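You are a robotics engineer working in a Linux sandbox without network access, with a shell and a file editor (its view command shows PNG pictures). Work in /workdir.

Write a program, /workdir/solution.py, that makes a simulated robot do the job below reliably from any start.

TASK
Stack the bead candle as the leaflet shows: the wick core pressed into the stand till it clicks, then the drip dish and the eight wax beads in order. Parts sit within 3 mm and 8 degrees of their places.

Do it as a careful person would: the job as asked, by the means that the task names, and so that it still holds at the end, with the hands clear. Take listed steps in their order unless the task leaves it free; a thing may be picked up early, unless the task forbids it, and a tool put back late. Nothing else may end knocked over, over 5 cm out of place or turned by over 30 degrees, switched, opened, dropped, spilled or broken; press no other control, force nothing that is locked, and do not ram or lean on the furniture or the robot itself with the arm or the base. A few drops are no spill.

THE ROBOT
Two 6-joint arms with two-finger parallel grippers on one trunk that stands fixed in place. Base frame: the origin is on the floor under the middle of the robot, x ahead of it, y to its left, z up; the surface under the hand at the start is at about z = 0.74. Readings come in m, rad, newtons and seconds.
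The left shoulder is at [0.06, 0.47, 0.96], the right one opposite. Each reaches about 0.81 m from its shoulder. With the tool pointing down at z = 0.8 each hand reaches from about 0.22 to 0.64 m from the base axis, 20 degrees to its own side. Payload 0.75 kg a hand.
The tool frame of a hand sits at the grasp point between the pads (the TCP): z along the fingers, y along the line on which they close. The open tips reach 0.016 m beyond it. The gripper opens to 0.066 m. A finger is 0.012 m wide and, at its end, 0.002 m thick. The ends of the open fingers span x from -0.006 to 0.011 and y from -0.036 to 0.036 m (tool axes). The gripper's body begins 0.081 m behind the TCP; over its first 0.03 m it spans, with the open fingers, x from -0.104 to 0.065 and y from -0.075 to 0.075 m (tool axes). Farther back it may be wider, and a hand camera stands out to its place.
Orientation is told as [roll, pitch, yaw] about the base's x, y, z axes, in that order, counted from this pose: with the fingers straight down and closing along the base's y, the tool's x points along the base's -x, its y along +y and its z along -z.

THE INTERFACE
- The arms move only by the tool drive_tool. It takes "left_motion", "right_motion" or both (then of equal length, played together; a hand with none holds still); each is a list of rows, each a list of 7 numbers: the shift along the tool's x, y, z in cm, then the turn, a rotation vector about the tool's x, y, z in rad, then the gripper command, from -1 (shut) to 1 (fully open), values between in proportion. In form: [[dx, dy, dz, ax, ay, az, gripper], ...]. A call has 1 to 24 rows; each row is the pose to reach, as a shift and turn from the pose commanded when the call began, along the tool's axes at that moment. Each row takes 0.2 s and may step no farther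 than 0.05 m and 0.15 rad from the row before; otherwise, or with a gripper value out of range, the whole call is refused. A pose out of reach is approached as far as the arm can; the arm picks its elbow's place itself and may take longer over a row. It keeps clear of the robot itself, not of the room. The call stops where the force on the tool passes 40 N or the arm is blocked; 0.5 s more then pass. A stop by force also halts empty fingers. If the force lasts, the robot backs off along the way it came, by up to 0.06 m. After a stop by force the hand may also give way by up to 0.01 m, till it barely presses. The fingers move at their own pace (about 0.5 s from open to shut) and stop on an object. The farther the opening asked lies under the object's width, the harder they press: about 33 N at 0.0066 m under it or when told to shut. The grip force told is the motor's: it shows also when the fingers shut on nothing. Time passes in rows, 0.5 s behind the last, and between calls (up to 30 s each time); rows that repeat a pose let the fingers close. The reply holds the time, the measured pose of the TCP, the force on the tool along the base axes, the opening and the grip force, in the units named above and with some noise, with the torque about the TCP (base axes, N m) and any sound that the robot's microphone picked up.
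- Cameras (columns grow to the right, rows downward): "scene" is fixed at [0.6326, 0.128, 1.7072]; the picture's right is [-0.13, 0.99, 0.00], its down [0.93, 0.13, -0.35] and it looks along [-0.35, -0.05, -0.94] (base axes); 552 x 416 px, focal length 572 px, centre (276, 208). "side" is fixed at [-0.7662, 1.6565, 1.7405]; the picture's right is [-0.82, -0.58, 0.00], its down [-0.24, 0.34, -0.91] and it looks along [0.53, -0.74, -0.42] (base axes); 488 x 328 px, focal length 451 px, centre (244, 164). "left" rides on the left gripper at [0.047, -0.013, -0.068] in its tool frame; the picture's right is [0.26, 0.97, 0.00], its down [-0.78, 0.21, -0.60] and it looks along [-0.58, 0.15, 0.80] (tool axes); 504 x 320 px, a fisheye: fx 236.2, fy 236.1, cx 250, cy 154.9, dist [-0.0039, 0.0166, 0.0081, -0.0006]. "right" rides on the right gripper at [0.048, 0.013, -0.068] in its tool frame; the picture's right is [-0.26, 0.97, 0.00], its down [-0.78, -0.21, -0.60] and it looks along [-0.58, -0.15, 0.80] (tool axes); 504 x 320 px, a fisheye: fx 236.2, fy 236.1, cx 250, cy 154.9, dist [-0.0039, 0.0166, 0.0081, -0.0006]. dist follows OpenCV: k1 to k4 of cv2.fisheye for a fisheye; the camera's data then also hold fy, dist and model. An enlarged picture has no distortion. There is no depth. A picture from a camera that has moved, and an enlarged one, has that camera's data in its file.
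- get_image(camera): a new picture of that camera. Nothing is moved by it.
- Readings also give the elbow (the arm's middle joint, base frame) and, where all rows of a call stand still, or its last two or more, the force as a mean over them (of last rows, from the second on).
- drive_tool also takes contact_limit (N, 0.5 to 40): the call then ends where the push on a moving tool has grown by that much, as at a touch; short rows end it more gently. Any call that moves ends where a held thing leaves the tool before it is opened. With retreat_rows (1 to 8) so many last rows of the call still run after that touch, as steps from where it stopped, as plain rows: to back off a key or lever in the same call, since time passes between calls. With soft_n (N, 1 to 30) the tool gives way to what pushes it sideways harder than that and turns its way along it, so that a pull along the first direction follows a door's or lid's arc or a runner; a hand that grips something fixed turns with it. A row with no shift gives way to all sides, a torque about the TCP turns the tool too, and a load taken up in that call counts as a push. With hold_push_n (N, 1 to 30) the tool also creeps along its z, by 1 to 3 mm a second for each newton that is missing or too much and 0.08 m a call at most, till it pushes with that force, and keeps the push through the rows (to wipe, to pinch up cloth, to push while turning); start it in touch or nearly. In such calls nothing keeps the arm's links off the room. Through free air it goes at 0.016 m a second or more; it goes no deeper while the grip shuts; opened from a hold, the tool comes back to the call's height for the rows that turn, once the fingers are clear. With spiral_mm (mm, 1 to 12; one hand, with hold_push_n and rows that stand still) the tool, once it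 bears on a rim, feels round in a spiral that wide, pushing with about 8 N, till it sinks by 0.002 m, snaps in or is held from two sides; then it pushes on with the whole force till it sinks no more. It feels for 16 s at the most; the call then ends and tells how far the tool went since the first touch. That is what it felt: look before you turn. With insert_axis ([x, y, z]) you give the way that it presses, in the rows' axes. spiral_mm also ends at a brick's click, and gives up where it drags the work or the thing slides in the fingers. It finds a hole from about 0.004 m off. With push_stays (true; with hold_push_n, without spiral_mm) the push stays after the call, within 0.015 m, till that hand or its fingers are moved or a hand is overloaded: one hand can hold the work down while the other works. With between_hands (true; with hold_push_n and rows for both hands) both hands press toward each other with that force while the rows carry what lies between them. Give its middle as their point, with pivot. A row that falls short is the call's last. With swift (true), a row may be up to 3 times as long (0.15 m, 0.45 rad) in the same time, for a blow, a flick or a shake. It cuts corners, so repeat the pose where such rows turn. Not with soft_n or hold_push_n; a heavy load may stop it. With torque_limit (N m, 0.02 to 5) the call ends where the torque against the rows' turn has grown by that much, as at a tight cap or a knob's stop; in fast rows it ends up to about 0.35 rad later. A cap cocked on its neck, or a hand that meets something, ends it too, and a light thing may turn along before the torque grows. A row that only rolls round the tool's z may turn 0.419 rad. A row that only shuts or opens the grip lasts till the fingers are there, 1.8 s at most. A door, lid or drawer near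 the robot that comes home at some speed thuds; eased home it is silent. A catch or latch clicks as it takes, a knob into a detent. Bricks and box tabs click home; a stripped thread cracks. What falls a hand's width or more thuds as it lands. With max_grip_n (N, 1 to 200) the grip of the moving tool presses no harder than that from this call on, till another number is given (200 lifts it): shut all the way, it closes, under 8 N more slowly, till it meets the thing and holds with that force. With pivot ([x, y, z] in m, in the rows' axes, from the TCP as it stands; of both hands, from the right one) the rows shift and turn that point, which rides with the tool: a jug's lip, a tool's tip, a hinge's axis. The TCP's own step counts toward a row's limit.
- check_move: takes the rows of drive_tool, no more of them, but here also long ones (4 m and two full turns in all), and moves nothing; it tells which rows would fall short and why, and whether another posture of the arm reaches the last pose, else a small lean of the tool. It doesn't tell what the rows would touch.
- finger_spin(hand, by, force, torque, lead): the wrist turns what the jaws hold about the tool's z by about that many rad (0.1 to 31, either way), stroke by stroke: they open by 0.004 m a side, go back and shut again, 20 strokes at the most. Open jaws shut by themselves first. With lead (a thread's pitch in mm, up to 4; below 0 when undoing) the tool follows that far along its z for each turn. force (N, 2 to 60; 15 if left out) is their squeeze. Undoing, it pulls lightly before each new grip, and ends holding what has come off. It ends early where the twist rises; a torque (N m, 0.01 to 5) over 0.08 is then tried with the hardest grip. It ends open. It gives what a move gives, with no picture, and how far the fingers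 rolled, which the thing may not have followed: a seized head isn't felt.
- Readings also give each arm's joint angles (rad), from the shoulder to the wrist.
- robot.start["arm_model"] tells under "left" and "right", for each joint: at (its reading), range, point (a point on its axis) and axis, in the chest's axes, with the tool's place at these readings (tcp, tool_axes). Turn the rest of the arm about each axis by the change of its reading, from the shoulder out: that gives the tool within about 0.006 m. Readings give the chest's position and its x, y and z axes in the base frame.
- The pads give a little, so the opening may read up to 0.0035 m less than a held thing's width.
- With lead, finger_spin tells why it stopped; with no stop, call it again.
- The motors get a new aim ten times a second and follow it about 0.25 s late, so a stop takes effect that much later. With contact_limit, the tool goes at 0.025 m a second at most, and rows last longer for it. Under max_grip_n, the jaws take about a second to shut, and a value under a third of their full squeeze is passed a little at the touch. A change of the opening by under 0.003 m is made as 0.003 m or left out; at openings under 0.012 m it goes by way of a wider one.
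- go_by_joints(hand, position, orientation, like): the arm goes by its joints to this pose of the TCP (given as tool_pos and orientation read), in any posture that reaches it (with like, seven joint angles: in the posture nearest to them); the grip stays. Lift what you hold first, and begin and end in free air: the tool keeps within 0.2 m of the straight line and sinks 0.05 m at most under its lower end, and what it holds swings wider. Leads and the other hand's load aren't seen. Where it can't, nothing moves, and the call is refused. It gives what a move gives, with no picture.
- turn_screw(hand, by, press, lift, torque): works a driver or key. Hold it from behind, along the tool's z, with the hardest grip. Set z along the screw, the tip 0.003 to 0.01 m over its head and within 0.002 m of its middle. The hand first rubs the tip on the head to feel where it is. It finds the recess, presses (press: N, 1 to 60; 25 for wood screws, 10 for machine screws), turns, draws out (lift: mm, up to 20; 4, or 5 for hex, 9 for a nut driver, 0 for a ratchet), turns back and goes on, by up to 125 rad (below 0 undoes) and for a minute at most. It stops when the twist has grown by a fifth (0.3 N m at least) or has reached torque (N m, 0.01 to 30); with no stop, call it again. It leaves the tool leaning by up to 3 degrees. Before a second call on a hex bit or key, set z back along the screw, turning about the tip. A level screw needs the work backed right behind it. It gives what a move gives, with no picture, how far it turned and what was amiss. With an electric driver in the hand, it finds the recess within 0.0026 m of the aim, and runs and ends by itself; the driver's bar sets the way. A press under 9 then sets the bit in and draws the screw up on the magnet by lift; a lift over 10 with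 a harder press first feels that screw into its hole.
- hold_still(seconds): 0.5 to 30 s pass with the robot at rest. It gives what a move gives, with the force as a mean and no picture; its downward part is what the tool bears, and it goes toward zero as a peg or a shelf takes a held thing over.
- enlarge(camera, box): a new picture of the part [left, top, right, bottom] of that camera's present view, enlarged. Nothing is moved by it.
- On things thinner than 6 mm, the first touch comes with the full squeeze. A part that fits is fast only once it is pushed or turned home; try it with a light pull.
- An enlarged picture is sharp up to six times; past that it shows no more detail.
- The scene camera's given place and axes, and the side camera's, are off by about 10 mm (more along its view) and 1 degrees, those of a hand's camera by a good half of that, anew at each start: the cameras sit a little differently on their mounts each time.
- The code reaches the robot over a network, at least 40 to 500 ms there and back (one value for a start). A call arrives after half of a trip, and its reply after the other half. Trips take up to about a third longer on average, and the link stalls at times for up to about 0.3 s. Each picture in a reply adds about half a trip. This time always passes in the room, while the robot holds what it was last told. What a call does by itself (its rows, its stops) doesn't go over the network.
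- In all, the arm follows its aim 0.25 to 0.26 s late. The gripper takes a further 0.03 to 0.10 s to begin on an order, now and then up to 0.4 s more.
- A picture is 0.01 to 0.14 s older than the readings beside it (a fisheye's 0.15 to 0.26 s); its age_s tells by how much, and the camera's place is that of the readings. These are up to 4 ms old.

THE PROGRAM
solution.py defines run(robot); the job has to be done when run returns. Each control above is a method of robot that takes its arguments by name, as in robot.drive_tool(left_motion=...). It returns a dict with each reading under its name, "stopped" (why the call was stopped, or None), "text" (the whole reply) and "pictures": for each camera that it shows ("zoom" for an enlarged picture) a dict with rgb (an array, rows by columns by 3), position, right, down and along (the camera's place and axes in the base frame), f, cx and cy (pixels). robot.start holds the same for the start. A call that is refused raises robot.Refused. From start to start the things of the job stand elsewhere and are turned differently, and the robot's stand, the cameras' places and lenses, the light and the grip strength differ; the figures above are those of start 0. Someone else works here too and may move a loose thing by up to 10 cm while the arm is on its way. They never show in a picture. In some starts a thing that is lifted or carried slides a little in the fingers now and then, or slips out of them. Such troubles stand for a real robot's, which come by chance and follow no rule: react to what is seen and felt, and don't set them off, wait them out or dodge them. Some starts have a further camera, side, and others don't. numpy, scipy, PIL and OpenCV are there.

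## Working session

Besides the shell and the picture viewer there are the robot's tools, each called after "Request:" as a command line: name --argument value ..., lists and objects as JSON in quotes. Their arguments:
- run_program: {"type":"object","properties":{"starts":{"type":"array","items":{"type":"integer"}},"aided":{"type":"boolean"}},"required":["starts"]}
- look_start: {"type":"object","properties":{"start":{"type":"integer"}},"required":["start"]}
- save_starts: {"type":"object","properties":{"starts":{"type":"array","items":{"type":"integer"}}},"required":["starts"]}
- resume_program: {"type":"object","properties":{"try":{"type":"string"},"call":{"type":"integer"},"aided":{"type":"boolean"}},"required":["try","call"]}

Start 0 reads:
clock: 0.0
left_tool_pos: [0.3365, 0.1057, 1.0474]
left_orientation: [0.014, 0.012, -0.003]
left_contact_force: [0.6, 0.4, -0.7]
left_moment: [-0.02, 0.01, 0.01]
left_gripper_width: 0.066
left_grip_force: 0.1
left_joint angles: [0.922, 0.363, 0.0, 1.115, 0.002, 1.682, 0.916]
left_elbow: [0.1579, 0.3409, 1.2189]
right_tool_pos: [0.3127, -0.1638, 1.0632]
right_orientation: [-0.012, 0.011, 0.003]
right_contact_force: [0.1, 1.7, -0.9]
right_moment: [0.02, 0.03, 0.03]
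right_gripper_width: 0.066
right_grip_force: 0.0
right_joint angles: [0.881, 0.14, 0.0, 1.386, 0.0, 1.634, 0.876]
right_elbow: [0.1238, -0.392, 1.249]
chest position: [-0.0001, 0.0, 0.96]
chest axes: [[1.0, 0.0, 0.0], [0.0, 1.0, 0.0], [0.0, 0.0, 1.0]]
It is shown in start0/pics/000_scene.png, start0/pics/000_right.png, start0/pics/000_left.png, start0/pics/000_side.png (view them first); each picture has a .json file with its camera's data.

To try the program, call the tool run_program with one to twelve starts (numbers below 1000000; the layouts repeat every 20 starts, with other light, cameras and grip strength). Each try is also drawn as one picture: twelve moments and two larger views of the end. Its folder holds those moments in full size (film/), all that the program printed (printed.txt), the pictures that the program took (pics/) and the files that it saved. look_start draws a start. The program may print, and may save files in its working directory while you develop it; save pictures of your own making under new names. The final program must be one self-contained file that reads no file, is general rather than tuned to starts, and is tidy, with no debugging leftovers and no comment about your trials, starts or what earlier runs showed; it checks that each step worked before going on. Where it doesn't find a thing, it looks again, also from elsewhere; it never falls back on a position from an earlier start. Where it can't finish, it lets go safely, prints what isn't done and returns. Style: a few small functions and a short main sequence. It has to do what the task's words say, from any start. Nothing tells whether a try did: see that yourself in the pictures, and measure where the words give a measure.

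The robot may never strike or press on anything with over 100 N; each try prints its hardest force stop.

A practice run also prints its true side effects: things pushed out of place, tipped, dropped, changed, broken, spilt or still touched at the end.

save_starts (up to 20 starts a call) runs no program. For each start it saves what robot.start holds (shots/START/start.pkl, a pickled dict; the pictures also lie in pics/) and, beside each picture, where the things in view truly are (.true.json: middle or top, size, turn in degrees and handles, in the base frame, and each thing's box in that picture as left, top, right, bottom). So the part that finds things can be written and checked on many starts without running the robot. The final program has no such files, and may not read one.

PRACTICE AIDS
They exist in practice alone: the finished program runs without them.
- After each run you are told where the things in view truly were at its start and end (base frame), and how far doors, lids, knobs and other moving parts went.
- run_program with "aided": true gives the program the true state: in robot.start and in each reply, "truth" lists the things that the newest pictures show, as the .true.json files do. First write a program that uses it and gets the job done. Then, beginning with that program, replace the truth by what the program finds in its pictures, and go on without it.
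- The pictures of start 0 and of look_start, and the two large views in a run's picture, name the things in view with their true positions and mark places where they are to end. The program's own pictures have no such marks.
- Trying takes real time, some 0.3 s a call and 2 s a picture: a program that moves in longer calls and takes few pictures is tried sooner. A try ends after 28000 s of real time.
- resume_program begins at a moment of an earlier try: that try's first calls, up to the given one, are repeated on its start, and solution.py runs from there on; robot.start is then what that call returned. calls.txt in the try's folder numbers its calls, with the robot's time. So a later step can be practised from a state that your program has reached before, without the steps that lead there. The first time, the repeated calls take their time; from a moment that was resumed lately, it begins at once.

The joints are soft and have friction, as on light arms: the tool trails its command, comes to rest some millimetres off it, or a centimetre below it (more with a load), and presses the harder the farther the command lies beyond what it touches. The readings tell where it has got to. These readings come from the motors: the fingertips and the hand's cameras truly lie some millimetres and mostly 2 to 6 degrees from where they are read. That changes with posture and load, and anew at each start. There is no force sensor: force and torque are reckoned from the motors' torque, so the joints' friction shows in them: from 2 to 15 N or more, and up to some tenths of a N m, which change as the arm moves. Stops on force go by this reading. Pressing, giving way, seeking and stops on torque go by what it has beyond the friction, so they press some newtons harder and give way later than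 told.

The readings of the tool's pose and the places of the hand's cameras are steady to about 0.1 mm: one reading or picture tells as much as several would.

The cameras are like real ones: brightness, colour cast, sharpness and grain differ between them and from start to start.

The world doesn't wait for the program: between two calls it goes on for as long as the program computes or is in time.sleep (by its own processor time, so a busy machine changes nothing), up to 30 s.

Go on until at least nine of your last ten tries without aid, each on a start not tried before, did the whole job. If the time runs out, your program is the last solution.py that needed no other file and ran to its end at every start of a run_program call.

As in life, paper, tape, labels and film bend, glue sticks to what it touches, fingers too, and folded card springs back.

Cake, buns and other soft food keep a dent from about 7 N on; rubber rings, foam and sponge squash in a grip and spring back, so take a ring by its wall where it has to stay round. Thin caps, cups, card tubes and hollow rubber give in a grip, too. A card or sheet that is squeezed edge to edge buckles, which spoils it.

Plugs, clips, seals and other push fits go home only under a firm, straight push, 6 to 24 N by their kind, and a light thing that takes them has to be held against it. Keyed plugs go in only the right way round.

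```bash
cd /workdir; ls -laR . | head -50; cat start0/pics/*.json; nproc; free -g
```

```text
.:
total 16
drwxr-xr-x  4 agent agent 4096 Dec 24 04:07 .
drwxr-xr-x 22 root  root  4096 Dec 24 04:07 ..
drwxr-xr-x  2 agent agent 4096 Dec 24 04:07 pics
drwxr-xr-x  3 agent agent 4096 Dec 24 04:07 start0

./pics:
total 8
drwxr-xr-x 2 agent agent 4096 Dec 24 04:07 .
drwxr-xr-x 4 agent agent 4096 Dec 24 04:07 ..

./start0:
total 12
drwxr-xr-x 3 agent agent 4096 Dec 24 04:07 .
drwxr-xr-x 4 agent agent 4096 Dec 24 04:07 ..
drwxr-xr-x 2 agent agent 4096 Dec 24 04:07 pics

./start0/pics:
total 1128
drwxr-xr-x 2 agent agent   4096 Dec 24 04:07 .
drwxr-xr-x 3 agent agent   4096 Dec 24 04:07 ..
-rw-r--r-- 1 agent agent    274 Jan  1  1970 000_left.json
-rw-r--r-- 1 agent agent 252814 Jan  1  1970 000_left.png
-rw-r--r-- 1 agent agent    277 Jan  1  1970 000_right.json
-rw-r--r-- 1 agent agent 218518 Jan  1  1970 000_right.png
-rw-r--r-- 1 agent agent    194 Jan  1  1970 000_scene.json
-rw-r--r-- 1 agent agent 360494 Jan  1  1970 000_scene.png
-rw-r--r-- 1 agent agent    199 Jan  1  1970 000_side.json
-rw-r--r-- 1 agent agent 289534 Jan  1  1970 000_side.png
{"position": [0.2897, 0.0914, 1.1149], "right": [-0.2513, 0.9678, 0.0159], "down": [0.7841, 0.194, 0.5896], "along": [0.5675, 0.1606, -0.8075], "f": 236.2, "cx": 250.0, "cy": 154.9, "fy": 236.1, "dist": [-0.0039, 0.0166, 0.0081, -0.0006], "model": "fisheye", "age_s": 0.251}{"position": [0.2657, -0.1513, 1.131], "right": [0.2531, 0.9673, -0.0155], "down": [0.7827, -0.1954, 0.5909], "along": [0.5686, -0.1617, -0.8066], "f": 236.2, "cx": 250.0, "cy": 154.9, "fy": 236.1, "dist": [-0.0039, 0.0166, 0.0081, -0.0006], "model": "fisheye", "age_s": 0.234}{"position": [0.6326, 0.128, 1.7072], "right": [-0.1338, 0.991, 0.0], "down": [0.9271, 0.1252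, -0.3532], "along": [-0.35, -0.0473, -0.9355], "f": 571.5, "cx": 276.0, "cy": 208.0, "age_s": 0.092}{"position": [-0.7662, 1.6565, 1.7405], "right": [-0.8154, -0.579, 0.0], "down": [-0.2418, 0.3405, -0.9086], "along": [0.5261, -0.7409, -0.4176], "f": 450.6, "cx": 244.0, "cy": 164.0, "age_s": 0.084}2
               total        used        free      shared  buff/cache   available
Mem:               3           0           3           0           0           3
Swap:              0           0           0
```

View /workdir/start0/pics/000_scene.png

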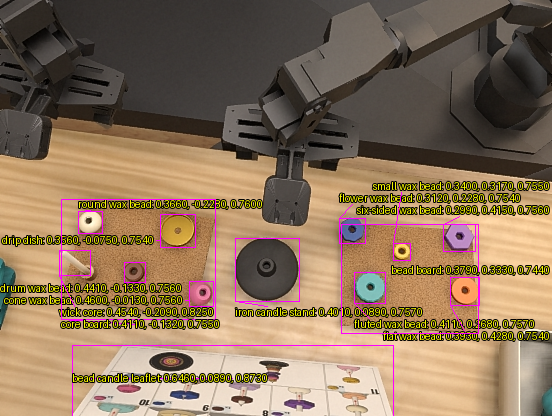

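View /workdir/start0/pics/000_right.png

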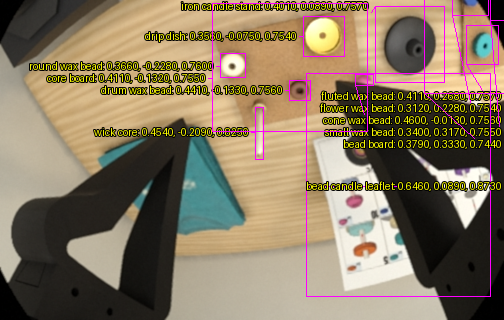

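View /workdir/start0/pics/000_left.png

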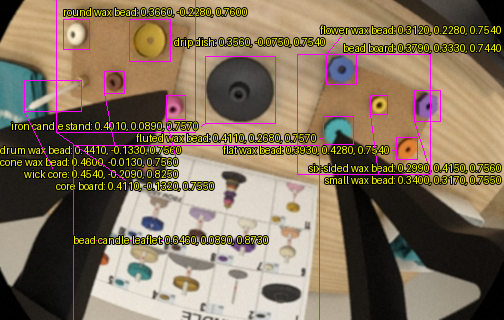

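View /workdir/start0/pics/000_side.png

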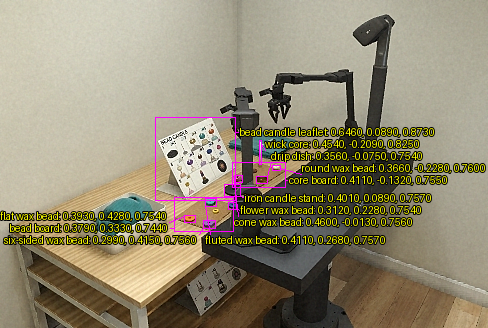

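Request:
save_starts --starts '[0,1,2,3,4,5,6,7,8,9,10,11,12,13,14,15,16,17,18,19]'

```text
shots/0: start.pkl, pics/000_scene.true.json, pics/000_right.true.json, pics/000_left.true.json, pics/000_side.true.json
shots/1: start.pkl, pics/000_scene.true.json, pics/000_right.true.json, pics/000_left.true.json, pics/000_side.true.json
shots/2: start.pkl, pics/000_scene.true.json, pics/000_right.true.json, pics/000_left.true.json, pics/000_side.true.json
shots/3: start.pkl, pics/000_scene.true.json, pics/000_right.true.json, pics/000_left.true.json, pics/000_side.true.json
shots/4: start.pkl, pics/000_scene.true.json, pics/000_right.true.json, pics/000_left.true.json, pics/000_side.true.json
shots/5: start.pkl, pics/000_scene.true.json, pics/000_right.true.json, pics/000_left.true.json, pics/000_side.true.json
shots/6: start.pkl, pics/000_scene.true.json, pics/000_right.true.json, pics/000_left.true.json, pics/000_side.true.json
shots/7: start.pkl, pics/000_scene.true.json, pics/000_right.true.json, pics/000_left.true.json, pics/000_side.true.json
shots/8: start.pkl, pics/000_scene.true.json, pics/000_right.true.json, pics/000_left.true.json, pics/000_side.true.json
shots/9: start.pkl, pics/000_scene.true.json, pics/000_right.true.json, pics/000_left.true.json, pics/000_side.true.json
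shots/10: start.pkl, pics/000_scene.true.json, pics/000_right.true.json, pics/000_left.true.json, pics/000_side.true.json
shots/11: start.pkl, pics/000_scene.true.json, pics/000_right.true.json, pics/000_left.true.json, pics/000_side.true.json
shots/12: start.pkl, pics/000_scene.true.json, pics/000_right.true.json, pics/000_left.true.json, pics/000_side.true.json
shots/13: start.pkl, pics/000_scene.true.json, pics/000_right.true.json, pics/000_left.true.json, pics/000_side.true.json
shots/14: start.pkl, pics/000_scene.true.json, pics/000_right.true.json, pics/000_left.true.json, pics/000_side.true.json
shots/15: start.pkl, pics/000_scene.true.json, pics/000_right.true.json, pics/000_left.true.json, pics/000_side.true.json
shots/16: start.pkl, pics/000_scene.true.json, pics/000_right.true.json, pics/000_left.true.json, pics/000_side.true.json
shots/17: start.pkl, pics/000_scene.true.json, pics/000_right.true.json, pics/000_left.true.json, pics/000_side.true.json
shots/18: start.pkl, pics/000_scene.true.json, pics/000_right.true.json, pics/000_left.true.json, pics/000_side.true.json
shots/19: start.pkl, pics/000_scene.true.json, pics/000_right.true.json, pics/000_left.true.json, pics/000_side.true.json
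```

```bash
cd /workdir; ls -R shots | head -40; cat shots/0/pics/*scene*.true.json
```

```text
shots:
0
1
10
11
12
13
14
15
16
17
18
19
2
3
4
5
6
7
8
9

shots/0:
pics
start.pkl

shots/0/pics:
000_left.json
000_left.png
000_left.true.json
000_right.json
000_right.png
000_right.true.json
000_scene.json
000_scene.png
000_scene.true.json
000_side.json
000_side.png
000_side.true.json

{"time_s": 0.0, "things": [{"name": "iron candle stand", "centre": [0.401, 0.089, 0.757], "size": [0.11, 0.11, 0.034], "yaw": -95.0, "tilt": 0, "foot_top_z": [0.74, 0.774], "box": [235, 238, 299, 301]}, {"name": "drip dish", "centre": [0.356, -0.075, 0.754], "size": [0.058, 0.058, 0.011], "yaw": 70.0, "tilt": 0, "foot_top_z": [0.749, 0.76], "box": [160, 214, 195, 247]}, {"name": "fluted wax bead", "centre": [0.411, 0.268, 0.757], "size": [0.051, 0.051, 0.016], "yaw": -165.0, "tilt": 0, "foot_top_z": [0.749, 0.765], "box": [354, 272, 385, 303]}, {"name": "flat wax bead", "centre": [0.393, 0.428, 0.754], "size": [0.046, 0.046, 0.01], "yaw": -132.0, "tilt": 0, "foot_top_z": [0.749, 0.759], "box": [450, 277, 479, 305]}, {"name": "round wax bead", "centre": [0.366, -0.228, 0.76], "size": [0.038, 0.04, 0.022], "yaw": -77.0, "tilt": 0, "foot_top_z": [0.749, 0.771], "box": [78, 211, 102, 233]}, {"name": "six-sided wax bead", "centre": [0.299, 0.415, 0.756], "size": [0.045, 0.052, 0.014], "yaw": 7.0, "tilt": 0, "foot_top_z": [0.749, 0.763], "box": [443, 224, 475, 251]}, {"name": "drum wax bead", "centre": [0.441, -0.133, 0.756], "size": [0.034, 0.034, 0.014], "yaw": 143.0, "tilt": 0, "foot_top_z": [0.749, 0.763], "box": [124, 262, 145, 282]}, {"name": "flower wax bead", "centre": [0.312, 0.228, 0.754], "size": [0.044, 0.044, 0.01], "yaw": -28.0, "tilt": 0, "foot_top_z": [0.749, 0.759], "box": [339, 218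, 365, 243]}, {"name": "cone wax bead", "centre": [0.46, -0.013, 0.756], "size": [0.04, 0.04, 0.018], "yaw": 10.0, "tilt": 26, "foot_top_z": [0.738, 0.775], "box": [189, 281, 213, 306]}, {"name": "small wax bead", "centre": [0.34, 0.317, 0.755], "size": [0.028, 0.028, 0.012], "yaw": 44.0, "tilt": 0, "foot_top_z": [0.749, 0.761], "box": [393, 243, 410, 260]}, {"name": "wick core", "centre": [0.454, -0.209, 0.825], "size": [0.01, 0.01, 0.152], "yaw": 89.0, "tilt": 0, "foot_top_z": [0.749, 0.901], "box": [59, 250, 90, 275]}, {"name": "core board", "centre": [0.411, -0.132, 0.755], "size": [0.23, 0.18, 0.031], "yaw": -91.0, "tilt": 0, "foot_top_z": [0.74, 0.771], "box": [61, 199, 215, 319]}, {"name": "bead candle leaflet", "centre": [0.646, 0.089, 0.873], "size": [0.42, 0.193, 0.265], "yaw": -87.0, "tilt": 0, "foot_top_z": [0.74, 1.005], "box": [72, 345, 393, 416]}, {"name": "bead board", "centre": [0.379, 0.333, 0.744], "size": [0.23, 0.18, 0.009], "yaw": -85.0, "tilt": 0, "foot_top_z": [0.74, 0.749], "box": [341, 224, 478, 333]}]}
```

```bash
cd /workdir; cat > show.py <<'E'
import sys,cv2,numpy as np
def montage(files,cols,scale=1.0,out='/tmp/m.png',labels=None):
    ims=[cv2.imread(f) if isinstance(f,str) else f for f in files]
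    ims=[cv2.resize(i,None,fx=scale,fy=scale,interpolation=cv2.INTER_CUBIC if scale>1 else cv2.INTER_AREA) for i in ims]
    h=max(i.shape[0] for i in ims);w=max(i.shape[1] for i in ims)
    rows=(len(ims)+cols-1)//cols
    M=np.zeros((rows*h,cols*w,3),np.uint8)
    for k,i in enumerate(ims):
        r,c=divmod(k,cols);M[r*h:r*h+i.shape[0],c*w:c*w+i.shape[1]]=i
        if labels: cv2.putText(M,str(labels[k]),(c*w+3,r*h+14),0,0.5,(0,255,0),1)
    cv2.imwrite(out,M)
if __name__=='__main__':
    montage(sys.argv[4:],int(sys.argv[2]),float(sys.argv[3]),sys.argv[1],[f[-22:] for f in sys.argv[4:]])
E
python3 show.py /tmp/m.png 3 1 shots/{0..8}/pics/000_scene.png;python3 show.py /tmp/m2.png 3 1 shots/{9..19}/pics/000_scene.png
python3 - <<'E'
import json,pickle
for s in range(20):
    d={}
    for c in ['scene','left','right','side']:
        for t in json.load(open(f'shots/{s}/pics/000_{c}.true.json'))['things']: d[t['name']]=t
    print(s)
    for n,t in d.items():
        if s<4: print('  ',n,t['centre'],t['size'],t['yaw'],t['tilt'],t['foot_top_z'])
st=pickle.load(open('shots/0/start.pkl','rb'))
for k,v in st.items():
    if k!='pictures':print(k,v)
print({k:list(v) for k,v in st['pictures'].items()})
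E
```

```text
0
   iron candle stand [0.401, 0.089, 0.757] [0.11, 0.11, 0.034] -95.0 0 [0.74, 0.774]
   drip dish [0.356, -0.075, 0.754] [0.058, 0.058, 0.011] 70.0 0 [0.749, 0.76]
   fluted wax bead [0.411, 0.268, 0.757] [0.051, 0.051, 0.016] -165.0 0 [0.749, 0.765]
   flat wax bead [0.393, 0.428, 0.754] [0.046, 0.046, 0.01] -132.0 0 [0.749, 0.759]
   round wax bead [0.366, -0.228, 0.76] [0.038, 0.04, 0.022] -77.0 0 [0.749, 0.771]
   six-sided wax bead [0.299, 0.415, 0.756] [0.045, 0.052, 0.014] 7.0 0 [0.749, 0.763]
   drum wax bead [0.441, -0.133, 0.756] [0.034, 0.034, 0.014] 143.0 0 [0.749, 0.763]
   flower wax bead [0.312, 0.228, 0.754] [0.044, 0.044, 0.01] -28.0 0 [0.749, 0.759]
   cone wax bead [0.46, -0.013, 0.756] [0.04, 0.04, 0.018] 10.0 26 [0.738, 0.775]
   small wax bead [0.34, 0.317, 0.755] [0.028, 0.028, 0.012] 44.0 0 [0.749, 0.761]
   wick core [0.454, -0.209, 0.825] [0.01, 0.01, 0.152] 89.0 0 [0.749, 0.901]
   core board [0.411, -0.132, 0.755] [0.23, 0.18, 0.031] -91.0 0 [0.74, 0.771]
   bead candle leaflet [0.646, 0.089, 0.873] [0.42, 0.193, 0.265] -87.0 0 [0.74, 1.005]
   bead board [0.379, 0.333, 0.744] [0.23, 0.18, 0.009] -85.0 0 [0.74, 0.749]
1
   iron candle stand [0.495, 0.105, 0.757] [0.11, 0.11, 0.034] 82.0 0 [0.74, 0.774]
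   drip dish [0.428, -0.056, 0.754] [0.058, 0.058, 0.011] 92.0 0 [0.749, 0.76]
   fluted wax bead [0.365, 0.196, 0.756] [0.051, 0.051, 0.016] -4.0 21 [0.737, 0.775]
   flat wax bead [0.471, 0.41, 0.754] [0.046, 0.046, 0.01] -69.0 0 [0.749, 0.759]
   round wax bead [0.522, -0.257, 0.755] [0.038, 0.04, 0.022] 166.0 27 [0.734, 0.776]
   six-sided wax bead [0.395, 0.385, 0.756] [0.045, 0.052, 0.014] 161.0 0 [0.749, 0.763]
   drum wax bead [0.364, -0.157, 0.756] [0.034, 0.034, 0.014] -1.0 0 [0.749, 0.763]
   flower wax bead [0.483, 0.278, 0.754] [0.044, 0.044, 0.01] 141.0 0 [0.749, 0.759]
   cone wax bead [0.351, -0.012, 0.755] [0.04, 0.04, 0.018] -38.0 20 [0.737, 0.773]
   small wax bead [0.41, 0.32, 0.755] [0.028, 0.028, 0.012] 34.0 0 [0.749, 0.761]
   wick core [0.485, -0.205, 0.825] [0.01, 0.01, 0.152] 93.0 0 [0.749, 0.901]
   core board [0.436, -0.133, 0.755] [0.23, 0.18, 0.031] -87.0 0 [0.74, 0.771]
   bead board [0.46, 0.303, 0.744] [0.23, 0.18, 0.009] -91.0 0 [0.74, 0.749]
   bead candle leaflet [0.693, 0.06, 0.873] [0.42, 0.193, 0.265] -83.0 0 [0.74, 1.005]
2
   iron candle stand [0.461, 0.034, 0.757] [0.11, 0.11, 0.034] -5.0 0 [0.74, 0.774]
   drip dish [0.361, -0.094, 0.754] [0.058, 0.058, 0.011] 179.0 0 [0.749, 0.76]
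   fluted wax bead [0.495, 0.199, 0.757] [0.051, 0.051, 0.016] -112.0 0 [0.749, 0.765]
   flat wax bead [0.461, 0.378, 0.754] [0.046, 0.046, 0.01] 173.0 0 [0.749, 0.759]
   round wax bead [0.398, -0.299, 0.76] [0.038, 0.04, 0.022] 89.0 0 [0.749, 0.771]
   six-sided wax bead [0.371, 0.344, 0.756] [0.045, 0.052, 0.014] 20.0 0 [0.749, 0.763]
   drum wax bead [0.473, -0.193, 0.756] [0.034, 0.034, 0.014] -134.0 0 [0.749, 0.763]
   flower wax bead [0.384, 0.238, 0.754] [0.044, 0.044, 0.01] -28.0 0 [0.749, 0.759]
   cone wax bead [0.491, -0.122, 0.758] [0.04, 0.04, 0.018] 89.0 0 [0.749, 0.767]
   small wax bead [0.415, 0.134, 0.752] [0.028, 0.028, 0.012] -104.0 38 [0.736, 0.767]
   wick core [0.487, -0.269, 0.825] [0.01, 0.01, 0.152] 89.0 0 [0.749, 0.901]
   core board [0.443, -0.193, 0.755] [0.23, 0.18, 0.031] -91.0 0 [0.74, 0.771]
   bead board [0.452, 0.261, 0.744] [0.23, 0.18, 0.009] -82.0 0 [0.74, 0.749]
   bead candle leaflet [0.673, 0.089, 0.873] [0.42, 0.193, 0.265] -89.0 0 [0.74, 1.005]
3
   iron candle stand [0.488, 0.084, 0.757] [0.11, 0.11, 0.034] -165.0 0 [0.74, 0.774]
   drip dish [0.372, -0.122, 0.754] [0.058, 0.058, 0.011] 72.0 0 [0.749, 0.76]
   fluted wax bead [0.49, 0.229, 0.757] [0.051, 0.051, 0.016] 90.0 0 [0.749, 0.765]
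   flat wax bead [0.511, 0.343, 0.754] [0.046, 0.046, 0.01] 176.0 0 [0.749, 0.759]
   round wax bead [0.367, -0.248, 0.755] [0.038, 0.04, 0.022] -77.0 29 [0.735, 0.775]
   six-sided wax bead [0.361, 0.411, 0.756] [0.045, 0.052, 0.014] -90.0 0 [0.749, 0.763]
   drum wax bead [0.349, -0.01, 0.756] [0.034, 0.034, 0.014] -9.0 0 [0.749, 0.763]
   flower wax bead [0.372, 0.275, 0.754] [0.044, 0.044, 0.01] 112.0 0 [0.749, 0.759]
   cone wax bead [0.456, -0.093, 0.758] [0.04, 0.04, 0.018] -94.0 0 [0.749, 0.767]
   small wax bead [0.373, 0.204, 0.755] [0.028, 0.028, 0.012] -25.0 0 [0.749, 0.761]
   wick core [0.466, -0.198, 0.825] [0.01, 0.01, 0.152] 88.0 0 [0.749, 0.901]
   core board [0.423, -0.122, 0.755] [0.23, 0.18, 0.031] -92.0 0 [0.74, 0.771]
   bead board [0.445, 0.305, 0.744] [0.23, 0.18, 0.009] -90.0 0 [0.74, 0.749]
4
5
6
7
8
9
10
11
12
13
14
15
16
17
18
19
stopped None
text clock: 0.0
left_tool_pos: [0.3365, 0.1057, 1.0474]
left_orientation: [0.014, 0.012, -0.003]
left_contact_force: [0.6, 0.4, -0.7]
left_moment: [-0.02, 0.01, 0.01]
left_gripper_width: 0.066
left_grip_force: 0.1
left_joint angles: [0.922, 0.363, 0.0, 1.115, 0.002, 1.682, 0.916]
left_elbow: [0.1579, 0.3409, 1.2189]
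right_tool_pos: [0.3127, -0.1638, 1.0632]
right_orientation: [-0.012, 0.011, 0.003]
right_contact_force: [0.1, 1.7, -0.9]
right_moment: [0.02, 0.03, 0.03]
right_gripper_width: 0.066
right_grip_force: 0.0
right_joint angles: [0.881, 0.14, 0.0, 1.386, 0.0, 1.634, 0.876]
right_elbow: [0.1238, -0.392, 1.249]
chest position: [-0.0001, 0.0, 0.96]
chest axes: [[1.0, 0.0, 0.0], [0.0, 1.0, 0.0], [0.0, 0.0, 1.0]]
clock 0.0
left_tool_pos [0.3365, 0.1057, 1.0474]
left_orientation [0.014, 0.012, -0.003]
left_contact_force [0.6, 0.4, -0.7]
left_moment [-0.02, 0.01, 0.01]
left_gripper_width 0.066
left_grip_force 0.1
left_joint angles [0.922, 0.363, 0.0, 1.115, 0.002, 1.682, 0.916]
left_elbow [0.1579, 0.3409, 1.2189]
right_tool_pos [0.3127, -0.1638, 1.0632]
right_orientation [-0.012, 0.011, 0.003]
right_contact_force [0.1, 1.7, -0.9]
right_moment [0.02, 0.03, 0.03]
right_gripper_width 0.066
right_grip_force 0.0
right_joint angles [0.881, 0.14, 0.0, 1.386, 0.0, 1.634, 0.876]
right_elbow [0.1238, -0.392, 1.249]
chest position [-0.0001, 0.0, 0.96]
chest axes [[1.0, 0.0, 0.0], [0.0, 1.0, 0.0], [0.0, 0.0, 1.0]]
arm_model {'left': {'at': [0.92118, 0.3632, 0.0, 1.11492, 0.00175, 1.68162, 0.91647], 'range': [[-3.05433, 3.05433], [-1.81514, 1.22173], [0.0, 0.0], [0.03491, 3.10669], [-3.05433, 3.05433], [-1.8326, 2.19911], [-3.05433, 3.05433]], 'point': [[0.06, 0.47, -0.0481], [0.06, 0.47, 0.0], [0.06, 0.47, 0.0], [0.1582, 0.3408, 0.2593], [0.2786, 0.1822, 0.2778], [0.3389, 0.1029, 0.2871], [0.3376, 0.1043, 0.1823]], 'axis': [[0.0, 0.0, -1.0], [0.7963, 0.6049, 0.0], [0.0, 0.0, 0.0], [0.7963, 0.6049, 0.0], [-0.6023, 0.7929, -0.0926], [0.7964, 0.6048, -0.0018], [0.0124, -0.0134, 0.9998]], 'slides': [False, False, False, False, False, False, False], 'tcp': [0.3364, 0.1056, 0.0873], 'tool_axes': [[-0.9999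, 0.004, 0.0117], [0.0042, 0.9999, 0.0133], [-0.0116, 0.0134, -0.9998]]}, 'right': {'at': [0.88069, 0.13928, 0.0, 1.38544, 0.00017, 1.63363, 0.87598], 'range': [[-3.05433, 3.05433], [-1.81514, 1.22173], [0.0, 0.0], [0.03491, 3.10669], [-3.05433, 3.05433], [-1.8326, 2.19911], [-3.05433, 3.05433]], 'point': [[0.06, -0.47, -0.048], [0.06, -0.47, 0.0], [0.06, -0.47, 0.0], [0.124, -0.3924, 0.2888], [0.2512, -0.2384, 0.2981], [0.3148, -0.1613, 0.3027], [0.3137, -0.1627, 0.198]], 'axis': [[0.0, 0.0, 1.0], [-0.7711, 0.6367, 0.0], [0.0, 0.0, 0.0], [-0.7711, 0.6367, 0.0], [0.636, 0.7703, 0.0462], [-0.7711, 0.6367, 0.0002], [-0.0107, -0.0127, -0.9999]], 'slides': [False, False, False, False, False, False, False], 'tcp': [0.3128, -0.1639, 0.103], 'tool_axes': [[-0.9999, -0.0037, 0.0099], [-0.0038, 0.9999, -0.0126], [-0.0099, -0.0127, -0.9999]]}}
{'scene': ['position', 'right', 'down', 'along', 'f', 'cx', 'cy', 'age_s', 'rgb'], 'right': ['position', 'right', 'down', 'along', 'f', 'cx', 'cy', 'fy', 'dist', 'model', 'age_s', 'rgb'], 'left': ['position', 'right', 'down', 'along', 'f', 'cx', 'cy', 'fy', 'dist', 'model', 'age_s', 'rgb'], 'side': ['position', 'right', 'down', 'along', 'f', 'cx', 'cy', 'age_s', 'rgb']}
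```

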